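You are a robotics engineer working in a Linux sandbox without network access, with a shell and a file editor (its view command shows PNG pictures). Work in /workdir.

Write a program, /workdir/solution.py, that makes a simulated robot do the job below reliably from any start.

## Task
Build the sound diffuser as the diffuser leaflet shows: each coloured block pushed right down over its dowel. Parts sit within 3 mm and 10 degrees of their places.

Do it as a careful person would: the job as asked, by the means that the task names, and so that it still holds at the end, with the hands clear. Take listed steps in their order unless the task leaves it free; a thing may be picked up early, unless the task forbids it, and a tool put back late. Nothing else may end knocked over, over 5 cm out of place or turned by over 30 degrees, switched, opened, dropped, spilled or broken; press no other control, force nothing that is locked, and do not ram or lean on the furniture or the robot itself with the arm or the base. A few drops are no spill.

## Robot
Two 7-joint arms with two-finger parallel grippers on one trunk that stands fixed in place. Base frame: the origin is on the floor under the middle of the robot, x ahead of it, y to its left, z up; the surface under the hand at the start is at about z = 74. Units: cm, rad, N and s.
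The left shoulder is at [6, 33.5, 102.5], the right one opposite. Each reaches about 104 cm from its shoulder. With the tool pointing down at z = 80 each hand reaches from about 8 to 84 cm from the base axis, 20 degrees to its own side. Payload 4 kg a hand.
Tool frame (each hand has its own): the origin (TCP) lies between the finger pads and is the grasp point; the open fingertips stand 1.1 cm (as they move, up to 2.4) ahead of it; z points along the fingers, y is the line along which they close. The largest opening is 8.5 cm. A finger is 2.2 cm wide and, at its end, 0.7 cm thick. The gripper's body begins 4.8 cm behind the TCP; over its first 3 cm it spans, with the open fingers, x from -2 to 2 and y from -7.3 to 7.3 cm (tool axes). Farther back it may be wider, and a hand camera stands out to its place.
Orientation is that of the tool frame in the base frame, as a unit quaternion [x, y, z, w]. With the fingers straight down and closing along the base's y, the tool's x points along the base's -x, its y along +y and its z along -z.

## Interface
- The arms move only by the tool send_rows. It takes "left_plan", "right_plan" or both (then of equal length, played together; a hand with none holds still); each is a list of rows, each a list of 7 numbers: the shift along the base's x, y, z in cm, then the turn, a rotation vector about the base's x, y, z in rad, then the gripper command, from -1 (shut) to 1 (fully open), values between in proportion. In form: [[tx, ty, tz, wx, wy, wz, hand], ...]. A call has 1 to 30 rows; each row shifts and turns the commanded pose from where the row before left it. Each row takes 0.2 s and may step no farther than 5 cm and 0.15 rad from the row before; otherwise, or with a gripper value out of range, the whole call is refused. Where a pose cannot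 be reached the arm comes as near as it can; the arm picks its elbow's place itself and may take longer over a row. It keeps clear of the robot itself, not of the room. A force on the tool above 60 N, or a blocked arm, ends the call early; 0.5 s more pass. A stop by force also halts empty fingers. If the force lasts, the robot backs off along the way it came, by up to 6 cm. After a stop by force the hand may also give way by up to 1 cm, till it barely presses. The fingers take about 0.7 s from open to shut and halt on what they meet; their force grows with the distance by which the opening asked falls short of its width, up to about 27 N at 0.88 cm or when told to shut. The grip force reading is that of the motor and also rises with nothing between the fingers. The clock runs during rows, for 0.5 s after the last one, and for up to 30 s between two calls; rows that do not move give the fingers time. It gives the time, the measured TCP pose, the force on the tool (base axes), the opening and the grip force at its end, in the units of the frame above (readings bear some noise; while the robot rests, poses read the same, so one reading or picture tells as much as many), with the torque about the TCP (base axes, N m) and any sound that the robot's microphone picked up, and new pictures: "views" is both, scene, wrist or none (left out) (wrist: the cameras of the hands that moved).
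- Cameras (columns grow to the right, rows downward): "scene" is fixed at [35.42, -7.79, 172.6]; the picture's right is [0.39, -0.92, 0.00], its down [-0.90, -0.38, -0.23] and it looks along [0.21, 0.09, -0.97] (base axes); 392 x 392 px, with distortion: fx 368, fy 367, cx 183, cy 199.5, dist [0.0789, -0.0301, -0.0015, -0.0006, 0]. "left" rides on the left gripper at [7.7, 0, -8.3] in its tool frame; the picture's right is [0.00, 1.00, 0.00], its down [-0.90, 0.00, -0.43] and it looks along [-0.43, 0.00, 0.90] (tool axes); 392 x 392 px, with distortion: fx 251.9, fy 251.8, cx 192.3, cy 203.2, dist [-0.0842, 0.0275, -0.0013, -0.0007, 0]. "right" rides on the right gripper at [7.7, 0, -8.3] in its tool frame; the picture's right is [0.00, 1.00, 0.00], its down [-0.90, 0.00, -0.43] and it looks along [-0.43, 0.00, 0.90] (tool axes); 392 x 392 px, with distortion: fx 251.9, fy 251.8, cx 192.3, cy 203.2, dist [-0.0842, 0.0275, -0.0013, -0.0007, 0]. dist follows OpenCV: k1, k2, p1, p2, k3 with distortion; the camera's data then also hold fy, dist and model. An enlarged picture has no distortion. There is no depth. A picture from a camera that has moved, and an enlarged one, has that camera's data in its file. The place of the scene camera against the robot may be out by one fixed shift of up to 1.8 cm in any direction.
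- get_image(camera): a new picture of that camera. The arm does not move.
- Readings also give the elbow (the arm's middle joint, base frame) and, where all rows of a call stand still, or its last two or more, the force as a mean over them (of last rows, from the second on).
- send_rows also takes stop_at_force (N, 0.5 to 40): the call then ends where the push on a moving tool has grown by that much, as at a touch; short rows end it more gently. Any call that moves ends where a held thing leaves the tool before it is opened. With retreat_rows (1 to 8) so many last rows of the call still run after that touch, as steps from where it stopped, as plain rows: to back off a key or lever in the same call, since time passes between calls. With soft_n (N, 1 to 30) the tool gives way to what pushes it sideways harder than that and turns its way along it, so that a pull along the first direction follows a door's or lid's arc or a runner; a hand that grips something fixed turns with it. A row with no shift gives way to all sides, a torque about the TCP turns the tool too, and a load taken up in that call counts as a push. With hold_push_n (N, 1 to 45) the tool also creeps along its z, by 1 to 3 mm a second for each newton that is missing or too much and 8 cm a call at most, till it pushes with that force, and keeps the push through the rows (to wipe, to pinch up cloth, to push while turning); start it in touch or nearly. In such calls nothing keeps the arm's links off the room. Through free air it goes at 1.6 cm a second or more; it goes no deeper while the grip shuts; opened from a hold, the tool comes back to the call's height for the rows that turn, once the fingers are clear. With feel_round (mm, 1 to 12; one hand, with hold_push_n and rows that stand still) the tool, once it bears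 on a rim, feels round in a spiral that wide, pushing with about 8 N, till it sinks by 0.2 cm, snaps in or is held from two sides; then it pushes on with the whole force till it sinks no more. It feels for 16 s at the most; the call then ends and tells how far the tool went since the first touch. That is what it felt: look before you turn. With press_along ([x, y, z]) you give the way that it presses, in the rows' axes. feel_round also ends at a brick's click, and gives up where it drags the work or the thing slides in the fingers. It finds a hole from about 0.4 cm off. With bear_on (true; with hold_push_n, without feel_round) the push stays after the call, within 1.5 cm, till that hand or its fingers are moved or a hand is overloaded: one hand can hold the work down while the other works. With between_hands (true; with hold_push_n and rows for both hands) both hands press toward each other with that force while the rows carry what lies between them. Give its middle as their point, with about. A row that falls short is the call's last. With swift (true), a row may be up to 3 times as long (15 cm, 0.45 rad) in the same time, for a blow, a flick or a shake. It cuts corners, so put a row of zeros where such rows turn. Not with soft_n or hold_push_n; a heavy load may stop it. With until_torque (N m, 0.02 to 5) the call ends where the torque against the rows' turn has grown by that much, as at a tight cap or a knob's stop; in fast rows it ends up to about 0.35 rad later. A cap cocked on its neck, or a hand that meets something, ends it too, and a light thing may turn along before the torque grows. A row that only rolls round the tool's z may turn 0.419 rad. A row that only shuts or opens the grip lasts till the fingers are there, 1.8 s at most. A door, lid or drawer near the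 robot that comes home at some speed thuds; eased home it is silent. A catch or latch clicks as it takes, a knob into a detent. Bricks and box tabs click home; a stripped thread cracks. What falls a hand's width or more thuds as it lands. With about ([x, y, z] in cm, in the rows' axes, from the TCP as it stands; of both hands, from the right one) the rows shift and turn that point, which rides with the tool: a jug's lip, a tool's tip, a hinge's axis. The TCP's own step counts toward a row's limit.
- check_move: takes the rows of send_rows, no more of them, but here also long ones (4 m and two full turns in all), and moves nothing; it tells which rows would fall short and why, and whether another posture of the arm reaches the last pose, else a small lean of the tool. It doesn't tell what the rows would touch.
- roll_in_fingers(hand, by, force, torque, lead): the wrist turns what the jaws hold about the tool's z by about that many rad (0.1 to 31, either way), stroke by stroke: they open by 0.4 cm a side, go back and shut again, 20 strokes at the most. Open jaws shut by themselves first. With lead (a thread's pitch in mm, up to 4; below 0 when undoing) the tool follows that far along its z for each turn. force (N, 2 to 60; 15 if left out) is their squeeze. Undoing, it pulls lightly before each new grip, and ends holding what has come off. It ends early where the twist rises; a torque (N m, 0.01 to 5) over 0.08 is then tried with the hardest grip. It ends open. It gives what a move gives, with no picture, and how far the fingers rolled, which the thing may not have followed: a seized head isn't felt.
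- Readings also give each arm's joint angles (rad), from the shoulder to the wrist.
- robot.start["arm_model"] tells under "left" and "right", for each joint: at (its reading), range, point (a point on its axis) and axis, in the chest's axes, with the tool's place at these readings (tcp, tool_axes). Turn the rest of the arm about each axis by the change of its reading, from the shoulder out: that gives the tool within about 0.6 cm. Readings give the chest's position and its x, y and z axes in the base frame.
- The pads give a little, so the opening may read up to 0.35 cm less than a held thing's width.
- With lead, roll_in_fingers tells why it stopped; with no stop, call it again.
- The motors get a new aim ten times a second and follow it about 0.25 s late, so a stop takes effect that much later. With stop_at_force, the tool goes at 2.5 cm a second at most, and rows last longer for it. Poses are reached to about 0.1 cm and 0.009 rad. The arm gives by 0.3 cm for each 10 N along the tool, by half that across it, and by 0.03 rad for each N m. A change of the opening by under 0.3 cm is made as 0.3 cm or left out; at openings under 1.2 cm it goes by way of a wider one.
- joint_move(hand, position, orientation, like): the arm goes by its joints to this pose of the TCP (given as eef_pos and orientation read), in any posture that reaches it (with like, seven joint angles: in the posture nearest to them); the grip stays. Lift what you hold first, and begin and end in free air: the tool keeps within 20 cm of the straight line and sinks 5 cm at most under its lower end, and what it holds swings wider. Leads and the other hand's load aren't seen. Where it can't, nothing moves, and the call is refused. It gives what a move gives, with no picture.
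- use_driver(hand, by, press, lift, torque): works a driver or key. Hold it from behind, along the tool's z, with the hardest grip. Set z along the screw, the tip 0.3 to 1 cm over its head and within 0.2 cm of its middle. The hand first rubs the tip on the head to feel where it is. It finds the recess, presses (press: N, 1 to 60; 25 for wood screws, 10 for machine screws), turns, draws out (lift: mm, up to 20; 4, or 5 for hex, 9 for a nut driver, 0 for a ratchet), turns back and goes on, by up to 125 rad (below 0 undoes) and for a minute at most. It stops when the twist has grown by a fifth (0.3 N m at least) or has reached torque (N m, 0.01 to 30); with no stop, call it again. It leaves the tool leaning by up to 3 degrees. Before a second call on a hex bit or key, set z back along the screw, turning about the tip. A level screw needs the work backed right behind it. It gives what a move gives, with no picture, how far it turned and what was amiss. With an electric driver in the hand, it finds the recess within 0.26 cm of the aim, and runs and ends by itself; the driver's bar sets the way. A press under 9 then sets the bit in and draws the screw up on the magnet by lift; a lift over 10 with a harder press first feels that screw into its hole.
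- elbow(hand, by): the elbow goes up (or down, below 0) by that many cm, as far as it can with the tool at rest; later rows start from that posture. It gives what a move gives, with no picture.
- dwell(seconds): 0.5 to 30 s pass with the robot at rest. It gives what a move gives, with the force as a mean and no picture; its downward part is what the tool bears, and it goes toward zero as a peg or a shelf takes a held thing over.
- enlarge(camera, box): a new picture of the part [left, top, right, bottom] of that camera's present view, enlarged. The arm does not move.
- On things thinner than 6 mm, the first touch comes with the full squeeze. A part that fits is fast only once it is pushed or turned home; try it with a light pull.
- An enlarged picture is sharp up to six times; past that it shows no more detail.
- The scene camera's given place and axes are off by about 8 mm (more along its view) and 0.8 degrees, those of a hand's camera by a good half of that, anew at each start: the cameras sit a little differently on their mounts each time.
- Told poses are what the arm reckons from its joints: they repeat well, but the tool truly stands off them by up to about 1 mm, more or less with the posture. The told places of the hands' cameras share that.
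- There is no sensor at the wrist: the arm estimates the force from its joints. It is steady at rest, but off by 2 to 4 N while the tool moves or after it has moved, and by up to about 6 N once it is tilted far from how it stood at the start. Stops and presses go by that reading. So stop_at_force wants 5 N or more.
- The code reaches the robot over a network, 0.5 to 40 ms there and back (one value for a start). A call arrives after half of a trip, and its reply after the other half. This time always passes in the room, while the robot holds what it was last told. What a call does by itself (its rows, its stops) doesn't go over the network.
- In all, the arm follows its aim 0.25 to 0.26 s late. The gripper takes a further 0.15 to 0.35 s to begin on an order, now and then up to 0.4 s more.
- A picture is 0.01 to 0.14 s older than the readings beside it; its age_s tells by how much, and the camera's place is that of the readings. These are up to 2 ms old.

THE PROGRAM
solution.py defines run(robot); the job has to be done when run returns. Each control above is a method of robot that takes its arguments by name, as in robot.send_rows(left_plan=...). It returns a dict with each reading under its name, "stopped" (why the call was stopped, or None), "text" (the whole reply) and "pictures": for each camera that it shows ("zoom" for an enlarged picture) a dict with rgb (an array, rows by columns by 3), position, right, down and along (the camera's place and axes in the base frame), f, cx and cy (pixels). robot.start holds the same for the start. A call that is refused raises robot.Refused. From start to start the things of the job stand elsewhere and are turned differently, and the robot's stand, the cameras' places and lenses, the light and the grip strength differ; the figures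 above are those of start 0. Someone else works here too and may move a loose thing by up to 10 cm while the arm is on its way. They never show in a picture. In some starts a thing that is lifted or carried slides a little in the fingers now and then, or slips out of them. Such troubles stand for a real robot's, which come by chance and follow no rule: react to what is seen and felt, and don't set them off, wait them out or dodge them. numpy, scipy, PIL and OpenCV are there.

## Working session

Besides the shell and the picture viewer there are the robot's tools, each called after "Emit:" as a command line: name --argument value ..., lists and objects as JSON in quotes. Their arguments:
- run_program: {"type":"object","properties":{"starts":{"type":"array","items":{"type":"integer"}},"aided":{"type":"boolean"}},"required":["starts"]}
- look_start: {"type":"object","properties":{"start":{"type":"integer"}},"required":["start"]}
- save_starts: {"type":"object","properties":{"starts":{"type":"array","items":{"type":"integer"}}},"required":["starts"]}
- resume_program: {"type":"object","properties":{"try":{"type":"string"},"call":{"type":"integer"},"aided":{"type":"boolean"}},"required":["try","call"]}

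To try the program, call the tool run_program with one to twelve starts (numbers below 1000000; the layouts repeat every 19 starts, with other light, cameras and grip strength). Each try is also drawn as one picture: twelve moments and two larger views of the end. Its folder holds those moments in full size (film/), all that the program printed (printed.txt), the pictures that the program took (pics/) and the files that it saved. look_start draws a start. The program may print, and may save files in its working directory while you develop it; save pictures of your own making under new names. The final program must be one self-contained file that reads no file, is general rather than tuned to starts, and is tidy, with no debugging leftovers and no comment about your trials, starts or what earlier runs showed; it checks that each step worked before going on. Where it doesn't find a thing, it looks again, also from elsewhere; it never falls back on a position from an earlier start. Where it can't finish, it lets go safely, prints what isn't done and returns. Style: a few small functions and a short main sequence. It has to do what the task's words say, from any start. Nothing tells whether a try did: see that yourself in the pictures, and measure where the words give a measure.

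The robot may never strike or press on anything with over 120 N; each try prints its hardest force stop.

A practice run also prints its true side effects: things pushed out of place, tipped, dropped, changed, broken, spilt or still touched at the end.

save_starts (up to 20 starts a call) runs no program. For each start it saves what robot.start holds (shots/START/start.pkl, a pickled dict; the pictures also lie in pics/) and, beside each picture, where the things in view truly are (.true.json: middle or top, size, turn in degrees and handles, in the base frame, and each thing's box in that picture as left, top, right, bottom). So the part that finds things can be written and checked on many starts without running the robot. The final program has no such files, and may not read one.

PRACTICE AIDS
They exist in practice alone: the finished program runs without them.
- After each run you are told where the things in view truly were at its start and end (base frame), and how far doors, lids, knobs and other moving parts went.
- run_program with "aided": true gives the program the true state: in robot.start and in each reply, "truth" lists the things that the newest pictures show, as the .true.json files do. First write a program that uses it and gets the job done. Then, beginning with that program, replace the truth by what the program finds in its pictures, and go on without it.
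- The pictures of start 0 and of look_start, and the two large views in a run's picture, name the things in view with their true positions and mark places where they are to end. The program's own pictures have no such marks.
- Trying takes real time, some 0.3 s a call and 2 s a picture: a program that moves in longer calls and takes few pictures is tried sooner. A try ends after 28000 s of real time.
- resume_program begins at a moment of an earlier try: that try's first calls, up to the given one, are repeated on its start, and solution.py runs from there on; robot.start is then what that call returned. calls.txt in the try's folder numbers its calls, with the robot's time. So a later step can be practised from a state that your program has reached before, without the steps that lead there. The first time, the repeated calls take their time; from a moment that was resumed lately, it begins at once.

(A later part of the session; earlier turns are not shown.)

View /tmp/m0.png

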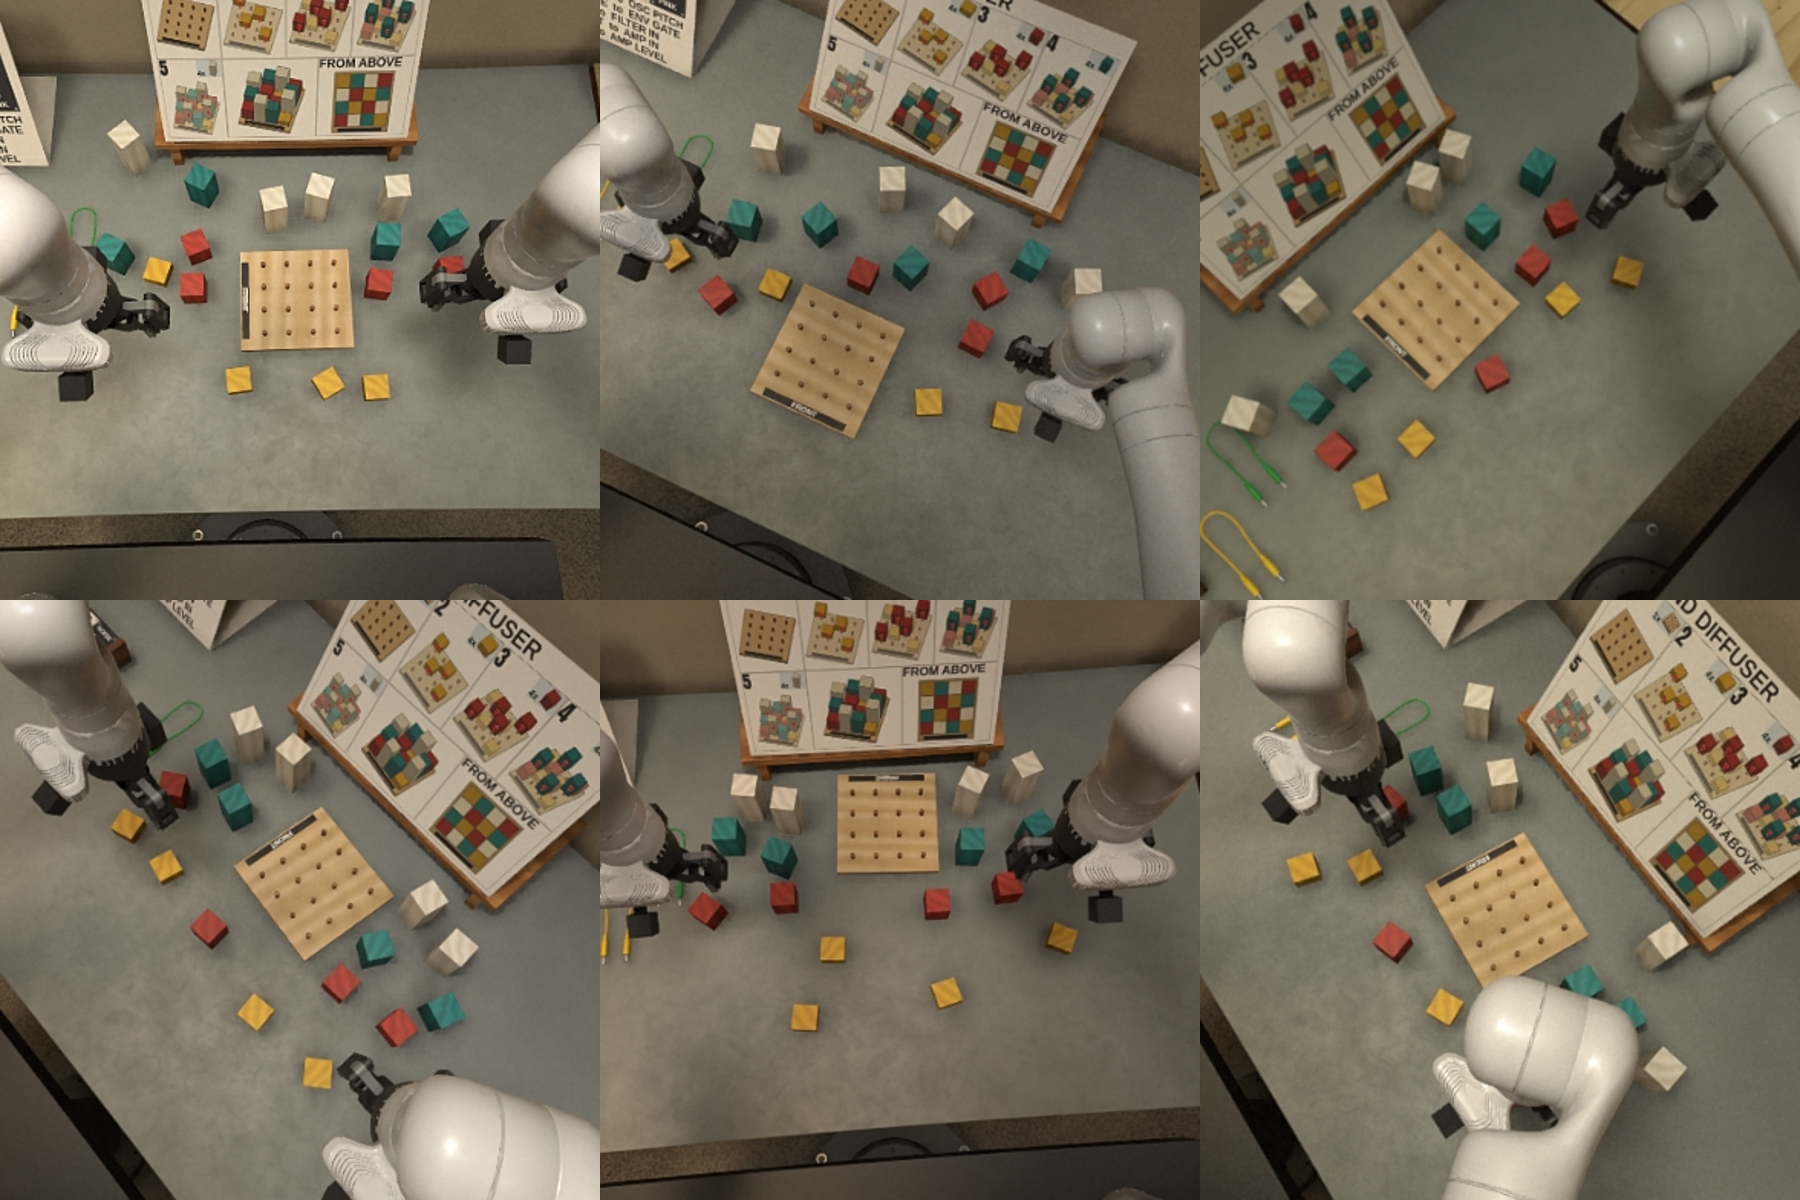

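View /tmp/m1.png

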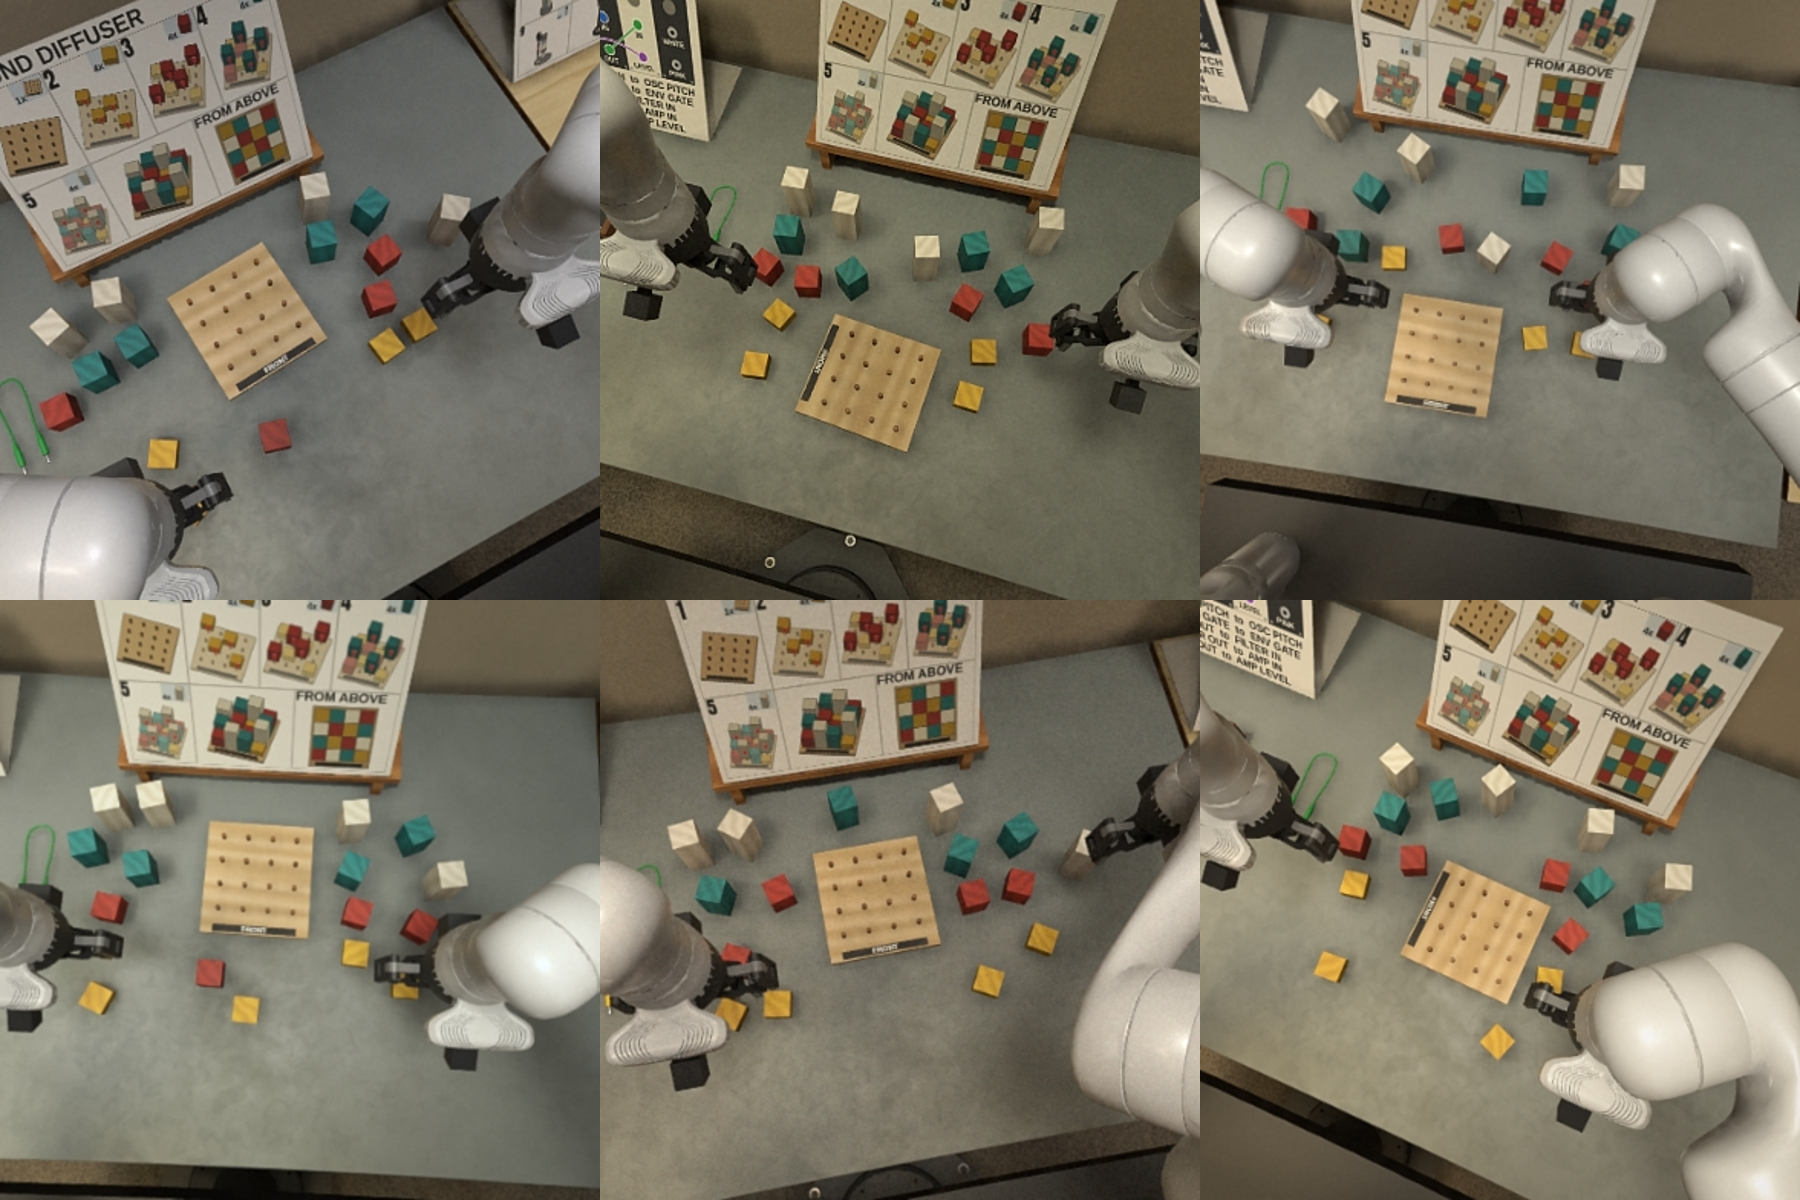

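View /tmp/m2.png

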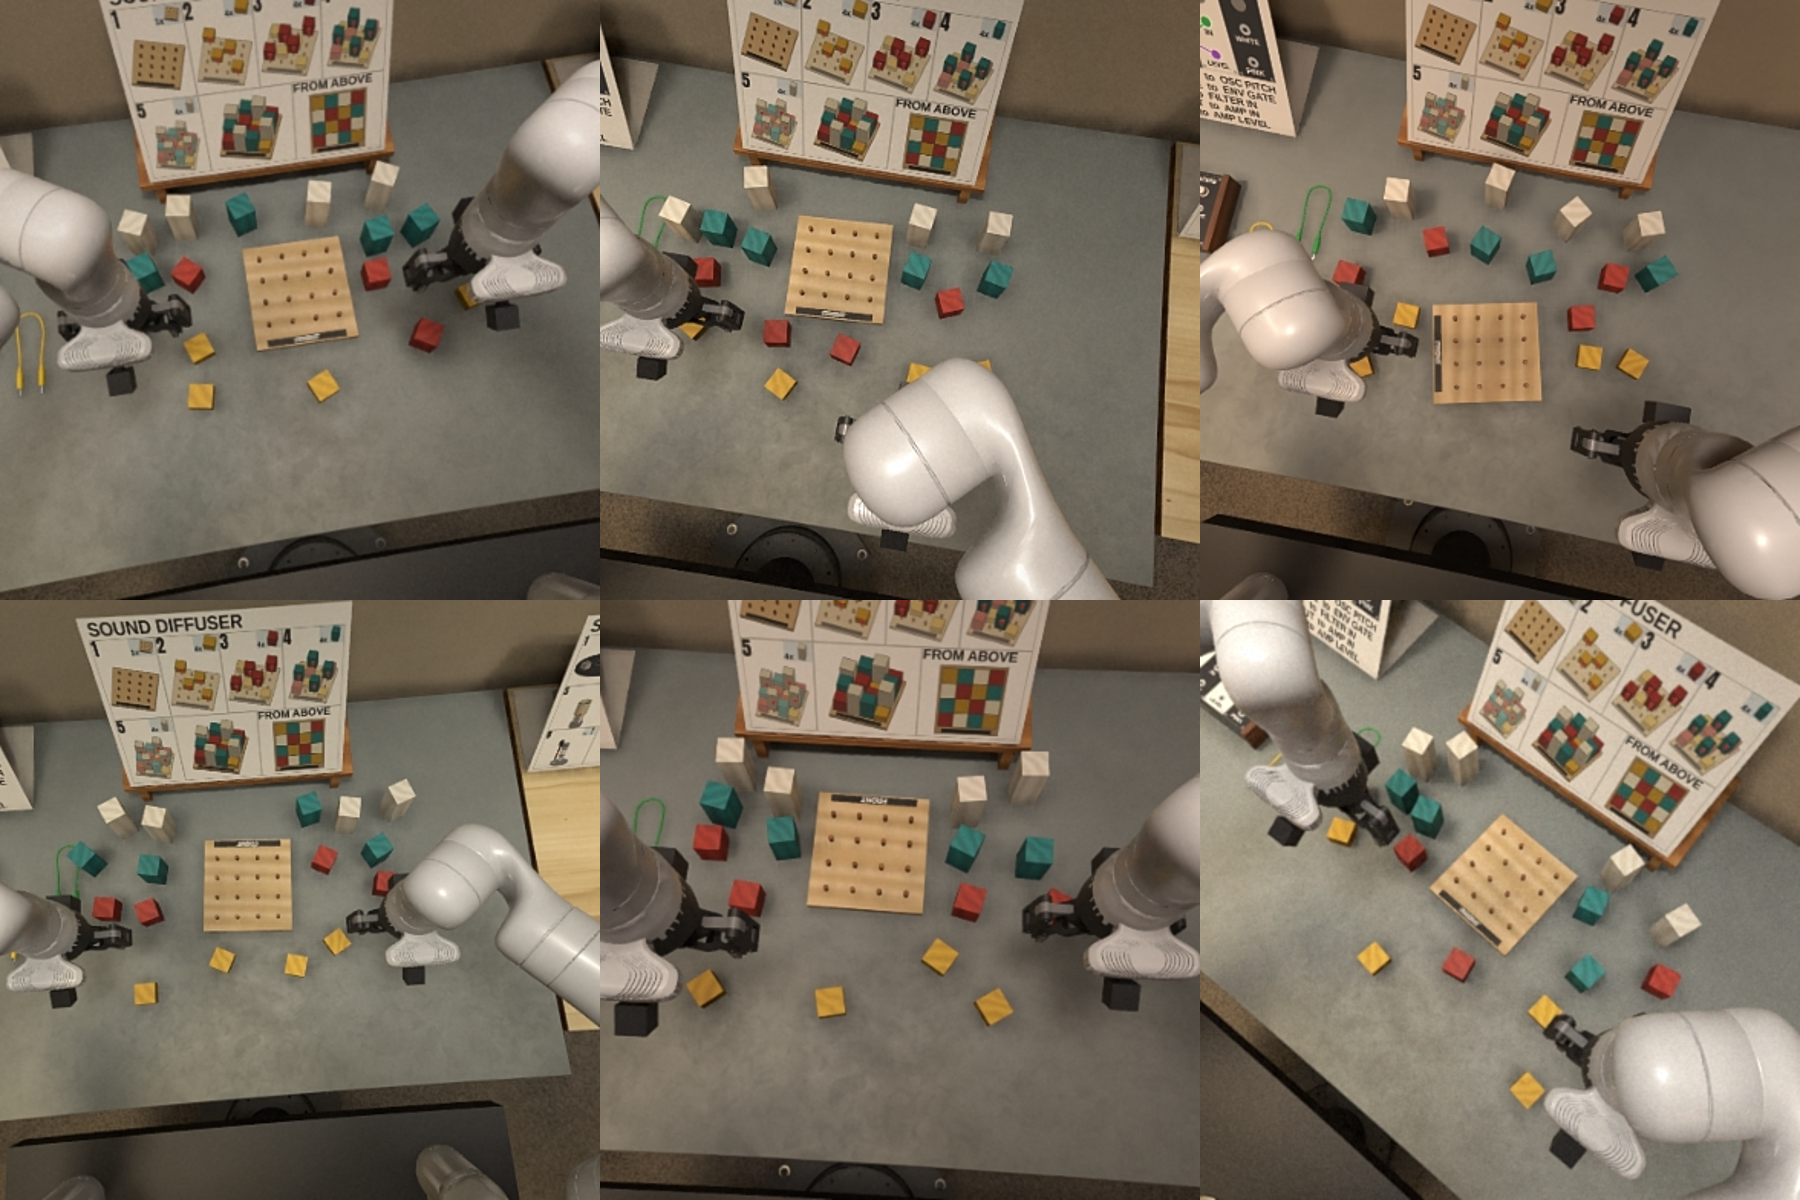

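```bash
cd /workdir && cat > solution.py <<'EOF'
import numpy as np
from PIL import Image
def run(robot):
    print(robot.start.keys())
    print(robot.start.get('truth'))
    def save(r,name,cam='zoom'):
        Image.fromarray(r['pictures'][cam]['rgb']).save(name+'.png')
        print(name,{k:(v if k!='rgb' else v.shape) for k,v in r['pictures'][cam].items()})
    for i,b in enumerate([[150,0,260,110],[230,0,380,150],[250,60,330,140],[165,120,265,220],[205,0,270,65],[250,10,315,75],[290,25,355,90],[150,30,215,95]]):
        r=robot.enlarge(camera='scene',box=b); save(r,f'z{i}')
        print(r['text'])
    r=robot.enlarge(camera='left',box=[0,170,140,310]); save(r,'zl')
    r=robot.send_rows(left_plan=[[0,0,0,0,0,0,1]],views='both')
    print(r['text']); print(r.keys())
    r=robot.check_move(left_plan=[[30,0,0,0,0,0,1],[20,0,0,0,0,0,1]])
    print(r)
EOF
```

```text
(no output)
```

Emit:
run_program --starts '[0]' --aided true

```text
start 0: the program ran to its end; ended at 2 s after 11 calls; force stops 0; side effects: none; picture: runs/002_start0/film.png
truly, at the start (base frame, cm): diffuser backboard middle [68.8, -2.7, 75.3], turned -95.0 degrees; yellow block middle [38.4, 12.5, 75.2], turned 23.0 degrees; yellow block middle [44.0, 4.3, 75.2], turned -120.0 degrees; yellow block middle [46.6, -12.0, 75.2], turned -88.0 degrees; yellow block middle [50.0, -33.5, 75.2], turned 76.0 degrees; red block middle [67.0, 19.4, 76.5], turned -98.0 degrees; red block middle [51.3, 2.3, 76.5], turned -17.0 degrees; red block middle [59.2, -17.5, 76.5], turned -84.0 degrees; red block middle [47.4, -24.2, 76.5], turned -83.0 degrees; teal block middle [66.7, 26.0, 77.7], turned -118.0 degrees; teal block middle [66.0, 11.2, 77.7], turned -88.0 degrees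; teal block middle [67.3, -17.6, 77.7], turned -102.0 degrees; teal block middle [61.4, -30.4, 77.7], turned -87.0 degrees; white block middle [76.6, 25.9, 79.0], turned -96.0 degrees; white block middle [75.1, 10.9, 79.0], turned 2.0 degrees; white block middle [75.9, -17.5, 79.0], turned -99.0 degrees
truly, at the end (base frame, cm): diffuser backboard middle [68.8, -2.7, 75.3], turned -95.0 degrees; yellow block middle [38.4, 12.5, 75.2], turned 23.0 degrees; yellow block middle [44.0, 4.3, 75.2], turned -120.0 degrees; yellow block middle [46.6, -12.0, 75.2], turned -88.0 degrees; yellow block middle [50.0, -33.5, 75.2], turned 76.0 degrees; red block middle [67.0, 19.4, 76.5], turned -98.0 degrees; red block middle [51.3, 2.3, 76.5], turned -17.0 degrees; red block middle [59.2, -17.5, 76.5], turned -84.0 degrees; red block middle [47.4, -24.2, 76.5], turned -83.0 degrees; teal block middle [66.7, 26.0, 77.7], turned -118.0 degrees; teal block middle [66.0, 11.2, 77.7], turned -88.0 degrees; teal block middle [67.3, -17.6, 77.7], turned -102.0 degrees; teal block middle [61.4, -30.4, 77.7], turned -87.0 degrees; white block middle [76.6, 25.9, 79.0], turned -96.0 degrees; white block middle [75.1, 10.9, 79.0], turned 2.0 degrees; white block middle [75.9, -17.5, 79.0], turned -99.0 degrees
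and would fall short: row 1, 2 (row 1: joint 4 at its end (1 is at the shoulder); short by 11.3 cm and 0.0 rad; no clear posture reaches the last pose from here)', 'left hand would fall short': 'row 1, 2 (row 1: joint 4 at its end (1 is at the shoulder); short by 11.3 cm and 0.0 rad; no clear posture reaches the last pose from here)', 'truth': [{'name': 'diffuser backboard', 'centre': [68.8, -2.7, 75.3], 'size': [18.0, 19.4, 2.6], 'yaw': -95.0, 'tilt': 0, 'foot_top_z': [74.0, 76.6]}, {'name': 'yellow block', 'centre': [38.4, 12.5, 75.2], 'size': [4.0, 4.0, 2.5], 'yaw': 23.0, 'tilt': 0, 'foot_top_z': [74.0, 76.5]}, {'name': 'yellow block', 'centre': [44.0, 4.3, 75.2], 'size': [4.0, 4.0, 2.5], 'yaw': -120.0, 'tilt': 0, 'foot_top_z': [74.0, 76.5]}, {'name': 'yellow block', 'centre': [46.6, -12.0, 75.2], 'size': [4.0, 4.0, 2.5], 'yaw': -88.0, 'tilt': 0, 'foot_top_z': [74.0, 76.5]}, {'name': 'yellow block', 'centre': [50.0, -33.5, 75.2], 'size': [4.0, 4.0, 2.5], 'yaw': 76.0, 'tilt': 0, 'foot_top_z': [74.0, 76.5]}, {'name': 'red block', 'centre': [67.0, 19.4, 76.5], 'size': [4.0, 4.0, 5.0], 'yaw': -98.0, 'tilt': 0, 'foot_top_z': [74.0, 79.0]}, {'name': 'red block', 'centre': [51.3, 2.3, 76.5], 'size': [4.0, 4.0, 5.0], 'yaw': -17.0, 'tilt': 0, 'foot_top_z': [74.0, 79.0]}, {'name': 'red block', 'centre': [59.2, -17.5, 76.5], 'size': [4.0, 4.0, 5.0], 'yaw': -84.0, 'tilt': 0, 'foot_top_z': [74.0, 79.0]}, {'name': 'red block', 'centre': [47.4, -24.2, 76.5], 'size': [4.0, 4.0, 5.0], 'yaw': -83.0, 'tilt': 0, 'foot_top_z': [74.0, 79.0]}, {'name': 'teal block', 'centre': [66.7, 26.0, 77.7], 'size': [4.0, 4.0, 7.5], 'yaw': -118.0, 'tilt': 0, 'foot_top_z': [74.0, 81.5]}, {'name': 'teal block', 'centre': [66.0, 11.2, 77.7], 'size': [4.0, 4.0, 7.5], 'yaw': -88.0, 'tilt': 0, 'foot_top_z': [74.0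, 81.5]}, {'name': 'teal block', 'centre': [67.3, -17.6, 77.7], 'size': [4.0, 4.0, 7.5], 'yaw': -102.0, 'tilt': 0, 'foot_top_z': [74.0, 81.5]}, {'name': 'teal block', 'centre': [61.4, -30.4, 77.7], 'size': [4.0, 4.0, 7.5], 'yaw': -87.0, 'tilt': 0, 'foot_top_z': [74.0, 81.5]}, {'name': 'white block', 'centre': [76.6, 25.9, 79.0], 'size': [4.0, 4.0, 10.0], 'yaw': -96.0, 'tilt': 0, 'foot_top_z': [74.0, 84.0]}, {'name': 'white block', 'centre': [75.1, 10.9, 79.0], 'size': [4.0, 4.0, 10.0], 'yaw': 2.0, 'tilt': 0, 'foot_top_z': [74.0, 84.0]}, {'name': 'white block', 'centre': [75.9, -17.5, 79.0], 'size': [4.0, 4.0, 10.0], 'yaw': -99.0, 'tilt': 0, 'foot_top_z': [74.0, 84.0]}], 'pictures': {}}
```

```bash
cd /workdir && ls -R runs/002_start0 | head -70; cut -c1-900 runs/002_start0/printed.txt | sed -n 3,60p; cat runs/002_start0/calls.txt
```

```text
runs/002_start0:
calls.txt
film
film.png
pics
printed.txt
solution.py
z0.png
z1.png
z2.png
z3.png
z4.png
z5.png
z6.png
z7.png
zl.png

runs/002_start0/film:
00_0s.png
01_0s.png
02_0s.png
03_1s.png
04_1s.png
05_1s.png
06_1s.png
07_1s.png
08_1s.png
09_2s.png
10_2s.png
11_2s.png

runs/002_start0/pics:
000_left.json
000_left.png
000_right.json
000_right.png
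000_scene.json
000_scene.png
001_zoom.json
001_zoom.png
002_zoom.json
002_zoom.png
003_zoom.json
003_zoom.png
004_zoom.json
004_zoom.png
005_zoom.json
005_zoom.png
006_zoom.json
006_zoom.png
007_zoom.json
007_zoom.png
008_zoom.json
008_zoom.png
009_zoom.json
009_zoom.png
010_left.json
010_left.png
010_scene.json
010_scene.png
z0 {'position': array([ 35.42,  -7.79, 172.6 ]), 'right': array([ 0.3874, -0.9219,  0.    ]), 'down': array([-0.898 , -0.3773, -0.2262]), 'along': array([ 0.2085,  0.0876, -0.9741]), 'f': 1321.4, 'cx': 117.7, 'cy': 706.9, 'age_s': 0.114, 'rgb': (392, 392, 3)}
3.59 times; it has an f, cx and cy of its own
z1 {'position': array([ 35.42,  -7.79, 172.6 ]), 'right': array([ 0.3874, -0.9219,  0.    ]), 'down': array([-0.898 , -0.3773, -0.2262]), 'along': array([ 0.2085,  0.0876, -0.9741]), 'f': 980.4, 'cx': -122.7, 'cy': 520.9, 'age_s': 0.117, 'rgb': (392, 392, 3)}
2.66 times; it has an f, cx and cy of its own
z2 {'position': array([ 35.42,  -7.79, 172.6 ]), 'right': array([ 0.3874, -0.9219,  0.    ]), 'down': array([-0.898 , -0.3773, -0.2262]), 'along': array([ 0.2085,  0.0876, -0.9741]), 'f': 1822.6, 'cx': -327.2, 'cy': 683.0, 'age_s': 0.107, 'rgb': (392, 392, 3)}
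4.95 times; it has an f, cx and cy of its own
z3 {'position': array([ 35.42,  -7.79, 172.6 ]), 'right': array([ 0.3874, -0.9219,  0.    ]), 'down': array([-0.898 , -0.3773, -0.2262]), 'along': array([ 0.2085,  0.0876, -0.9741]), 'f': 1444.5, 'cx': 70.9, 'cy': 311.3, 'age_s': 0.111, 'rgb': (392, 392, 3)}
3.93 times; it has an f, cx and cy of its own
z4 {'position': array([ 35.42,  -7.79, 172.6 ]), 'right': array([ 0.3874, -0.9219,  0.    ]), 'down': array([-0.898 , -0.3773, -0.2262]), 'along': array([ 0.2085,  0.0876, -0.9741]), 'f': 2244.7, 'cx': -131.6, 'cy': 1197.8, 'age_s': 0.111, 'rgb': (392, 392, 3)}
6.10 times; it has an f, cx and cy of its own
z5 {'position': array([ 35.42,  -7.79, 172.6 ]), 'right': array([ 0.3874, -0.9219,  0.    ]), 'down': array([-0.898 , -0.3773, -0.2262]), 'along': array([ 0.2085,  0.0876, -0.9741]), 'f': 2247.7, 'cx': -400.9, 'cy': 1137.7, 'age_s': 0.124, 'rgb': (392, 392, 3)}
6.11 times; it has an f, cx and cy of its own
z6 {'position': array([ 35.42,  -7.79, 172.6 ]), 'right': array([ 0.3874, -0.9219,  0.    ]), 'down': array([-0.898 , -0.3773, -0.2262]), 'along': array([ 0.2085,  0.0876, -0.9741]), 'f': 2262.5, 'cx': -644.2, 'cy': 1051.9, 'age_s': 0.114, 'rgb': (392, 392, 3)}
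6.15 times; it has an f, cx and cy of its own
z7 {'position': array([ 35.42,  -7.79, 172.6 ]), 'right': array([ 0.3874, -0.9219,  0.    ]), 'down': array([-0.898 , -0.3773, -0.2262]), 'along': array([ 0.2085,  0.0876, -0.9741]), 'f': 2235.8, 'cx': 198.7, 'cy': 1019.2, 'age_s': 0.127, 'rgb': (392, 392, 3)}
6.08 times; it has an f, cx and cy of its own
zl {'position': array([ 43.94,  16.83, 111.75]), 'right': array([-9.0e-04,  1.0e+00, -2.3e-03]), 'down': array([0.9026, 0.0018, 0.4305]), 'along': array([ 0.4305, -0.0018, -0.9026]), 'f': 657.9, 'cx': 529.1, 'cy': 93.3, 'age_s': 0.138, 'rgb': (392, 392, 3)}
time_s: 1.5
left_eef_pos: [51.67, 16.89, 103.39]
left_orientation: [0.0, 1.0, 0.0, 0.0]
left_force: [-0.3, 0.0, 0.0]
left_mean force: [-0.23, -0.04, -0.07]
left_ft_torque: [0.0, -0.03, 0.01]
left_opening: 8.5
left_grasp_force: 0.0
left_joint angles: [-0.079, 0.525, -0.709, 1.325, 0.337, 1.412, 2.527]
left_elbow: [26.59, 35.31, 139.1]
right_eef_pos: [55.58, -29.47, 97.94]
right_orientation: [0.002, 1.0, 0.001, -0.001]
right_force: [0.0, 0.0, 0.0]
right_mean force: [-0.01, -0.01, 0.0]
right_ft_torque: [0.01, 0.0, 0.01]
right_opening: 8.5
right_grasp_force: 0.0
right_joint angles: [-0.489, 0.724, -1.054, 1.389, 0.625, 1.386, 2.571]
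right_elbow: [29.92, -46.61, 134.4]
left joints allow a turn about the tool's z of: [1.047, -6.109]
chest position: [-0.0, -0.01, 102.48]
chest axes: [[1.0, 0.0, 0.0], [0.0, 1.0, 0.0], [0.0, 0.0, 1.0]]
dict_keys(['stopped', 'text', 'time_s', 'left_eef_pos', 'left_orientation', 'left_force', 'left_mean force', 'left_ft_torque', 'left_opening', 'left_grasp_force', 'left_joint angles', 'left_elbow', 'right_eef_pos', 'right_orientation', 'right_force', 'right_mean force', 'right_ft_torque', 'right_opening', 'right_grasp_force', 'right_joint angles', 'right_elbow', "left joints allow a turn about the tool's z of", 'chest position', 'chest axes', 'truth', 'pictures'])
{'stopped': None, 'text': 'left hand would fall short: row 1, 2 (row 1: joint 4 at its end (1 is at the shoulder); short by 11.3 cm and 0.0 rad; no clear posture reaches the last pose from here)', 'left hand would fall short': 'row 1, 2 (row 1: joint 4 at its end (1 is at the shoulder); short by 11.3 cm and 0.0 rad; no clear posture reaches the last pose from here)', 'truth': [{'name': 'diffuser backboard', 'centre': [68.8, -2.7, 75.3], 'size': [18.0, 19.4, 2.6], 'yaw': -95.0, 'tilt': 0, 'foot_top_z': [74.0, 76.6]}, {'name': 'yellow block', 'centre': [38.4, 12.5, 75.2], 'size': [4.0, 4.0, 2.5], 'yaw': 23.0, 'tilt': 0, 'foot_top_z': [74.0, 76.5]}, {'name': 'yellow block', 'centre': [44.0, 4.3, 75.2], 'size': [4.0, 4.0, 2.5], 'yaw': -120.0, 'tilt': 0, 'foot_top_z': [74.0, 76.5]}, {'name': 'yellow block', 'centre': [46.6, -12.0, 75.2], 'size': [4.0, 4.0, 2.5], 'yaw': -88.0, 'tilt': 0, 'foot
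1 0.0 s enlarge
2 0.1 s enlarge
3 0.2 s enlarge
4 0.2 s enlarge
5 0.3 s enlarge
6 0.4 s enlarge
7 0.5 s enlarge
8 0.6 s enlarge
9 0.7 s enlarge
10 1.5 s send_rows
11 1.5 s check_move
```

View /workdir/runs/002_start0/film.png

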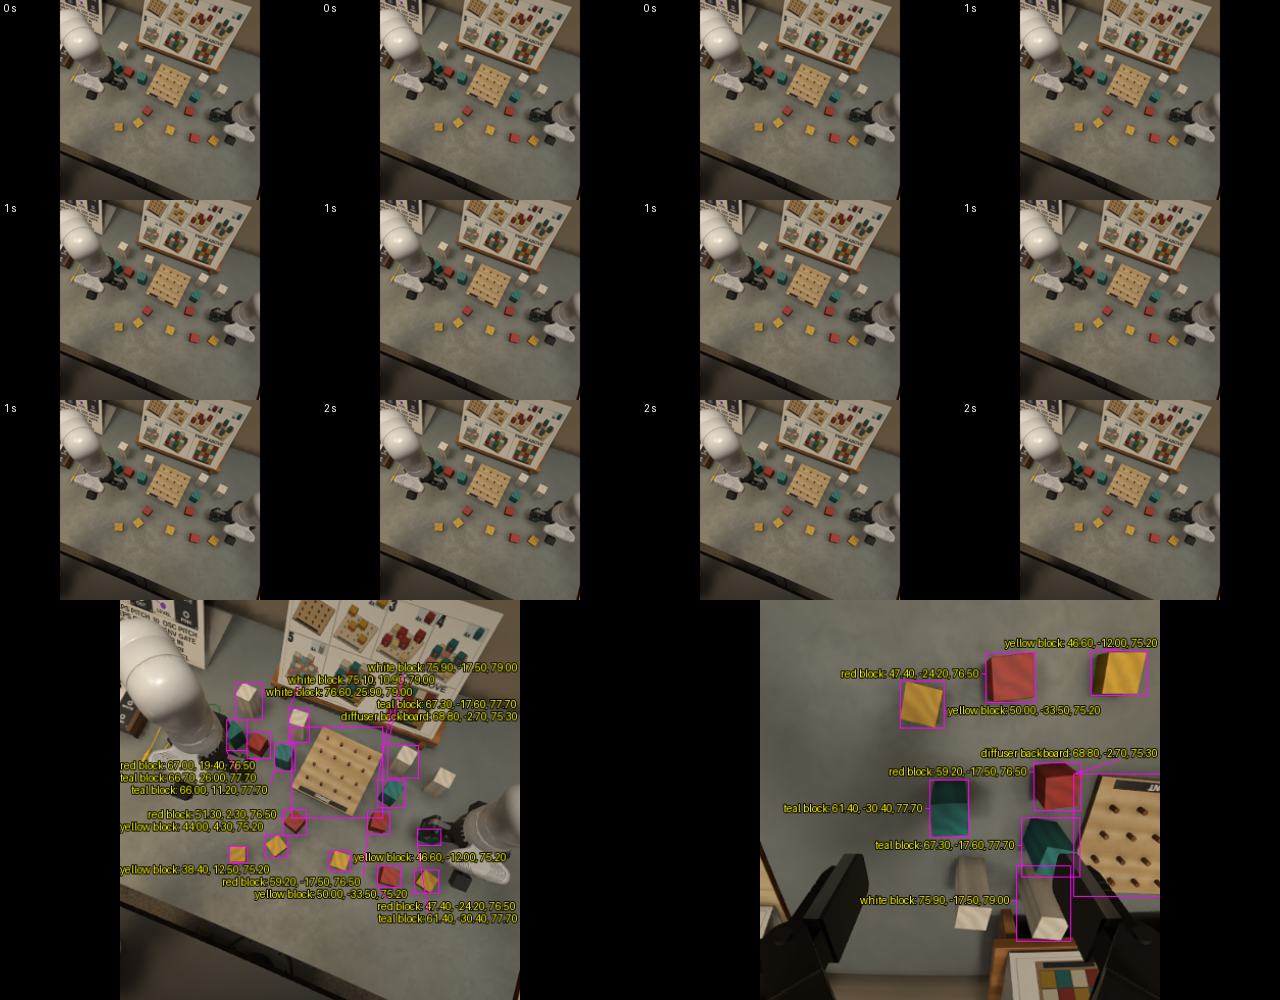

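```bash
cd /workdir && cat > mont.py <<'EOF'
import sys
from PIL import Image, ImageDraw
def mont(files,out,cols=3,size=500):
    rows=(len(files)+cols-1)//cols
    W=Image.new('RGB',(cols*size,rows*size))
    for i,f in enumerate(files):
        im=Image.open(f).convert('RGB').resize((size,size),Image.BICUBIC)
        ImageDraw.Draw(im).text((3,3),f.split('/')[-1],fill=(0,255,0))
        W.paste(im,((i%cols)*size,(i//cols)*size))
    W.save(out)
if __name__=='__main__':
    mont(sys.argv[4:],sys.argv[1],int(sys.argv[2]),int(sys.argv[3]))
EOF
python3 mont.py /tmp/a.png 3 520 runs/002_start0/z*.png
```

```text
(no output)
```

View /tmp/a.png

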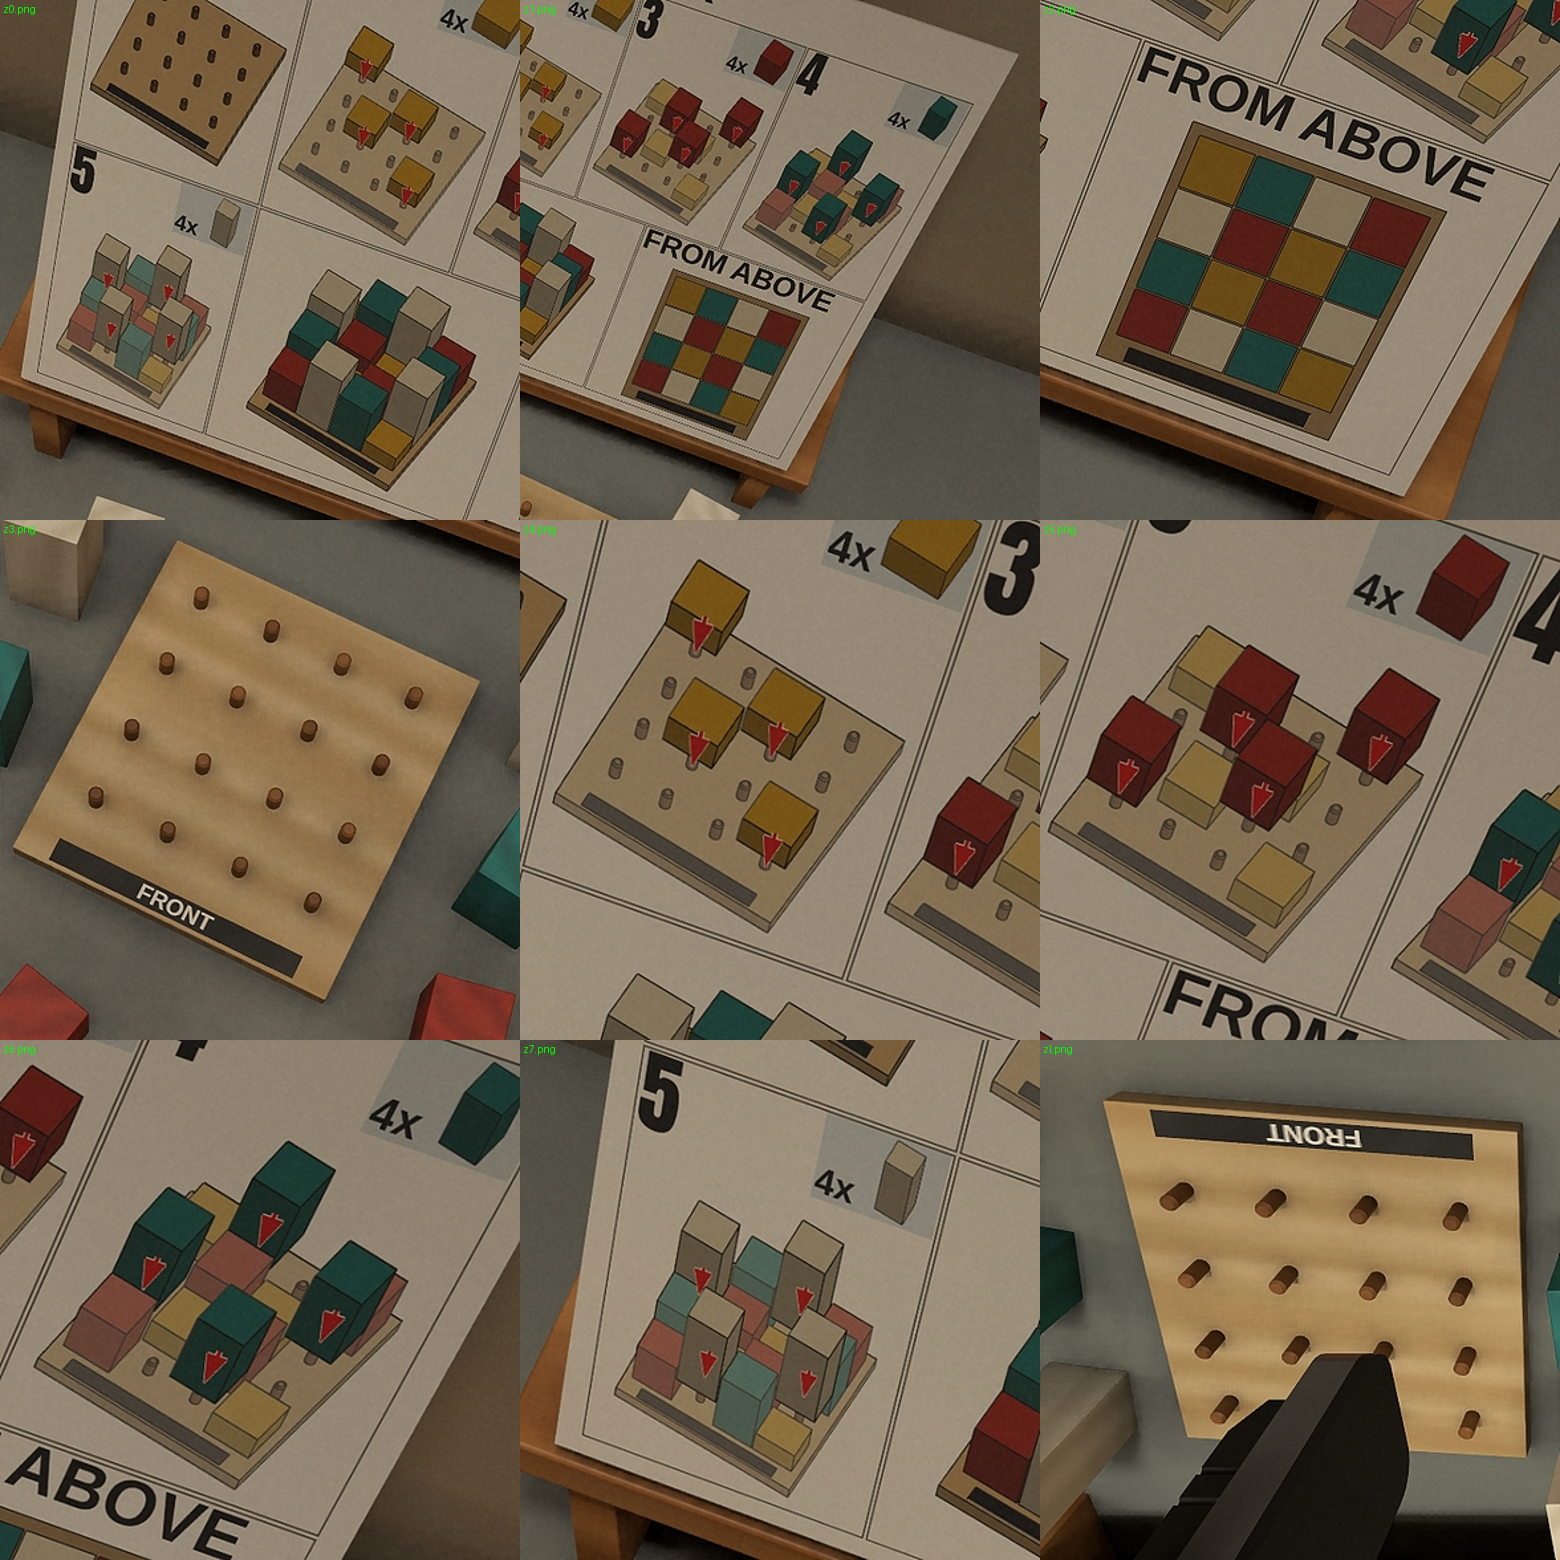

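```bash
cd /workdir && cat > solution.py <<'EOF'
import numpy as np, pickle
from scipy.spatial.transform import Rotation as Rot
DOWN=np.diag([-1.,1,-1])
def ori(yaw,tilt=0):
    return Rot.from_euler('z',yaw,degrees=True).as_matrix()@Rot.from_euler('y',-tilt,degrees=True).as_matrix()@DOWN
def run(robot):
    st={'r':robot.start}; grip={'left':1,'right':1}; log=[]
    def pose(h): return np.array(st['r'][h+'_eef_pos']),Rot.from_quat(st['r'][h+'_orientation']).as_matrix()
    def go(h,p,R,g=None,step=4,**kw):
        if g is not None: grip[h]=g
        p0,R0=pose(h); d=np.array(p)-p0; w=Rot.from_matrix(R@R0.T).as_rotvec()
        n=int(max(1,np.ceil(np.linalg.norm(d)/step),np.ceil(np.linalg.norm(w)/0.13)))
        r=robot.send_rows(**{h+'_plan':[[*(d/n),*(w/n),grip[h]]]*n},**kw); st['r']=r
        p1,R1=pose(h)
        print(h,'t',r['time_s'],'err',np.round(p1-p,2),np.round(Rot.from_matrix(R1@R.T).as_rotvec(),4),r['stopped'],r[h+'_force'],r[h+'_opening'],r[h+'_joint angles'])
        return r
    def shot(h,name,box=None):
        r=robot.get_image(camera=h) if box is None else robot.enlarge(camera=h,box=box)
        log.append((name,h,{k:v for k,v in st['r'].items() if k not in('pictures',)},list(r['pictures'].values())[0]))
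        return r
    go('left',[50,35,103],ori(0))
    for i,(p,yaw,tilt) in enumerate([([66,-5,92],0,0),([66,-5,85],0,0),([64,-3,88],40,0),([64,-3,88],-40,0),([72,-3,88],0,20),([64,-3,90],80,0)]):
        go('right',p,ori(yaw,tilt)); r=shot('right',f'cal{i}')
        if i==0: print(r.keys())
        if i==1:
            shot('right','z1',[100,100,290,290]); shot('right','z2',[160,160,230,230])
    go('right',[55,-12,97],ori(0))
    go('right',[55,-12,97],ori(0))
    go('right',[55,-12,97],ori(0))
    # side view of the right hand from the left camera
    Rl=Rot.from_euler('x',-60,degrees=True).as_matrix()@ori(-90)
    go('left',[52,22,108],ori(-90))
    go('left',[52,16,104],Rl)
    shot('left','side')
    go('right',[55,-12,97],ori(90)); shot('left','front')
    go('right',[55,-12,97],ori(90),g=0);go('right',[55,-12,97],ori(90),g=0); shot('left','front0'); shot('right','half')
    go('right',[55,-12,97],ori(90),g=-1);go('right',[55,-12,97],ori(90),g=-1); shot('left','front1'); shot('right','shut')
    pickle.dump(log,open('log.pkl','wb'))
EOF
```

```text
(no output)
```

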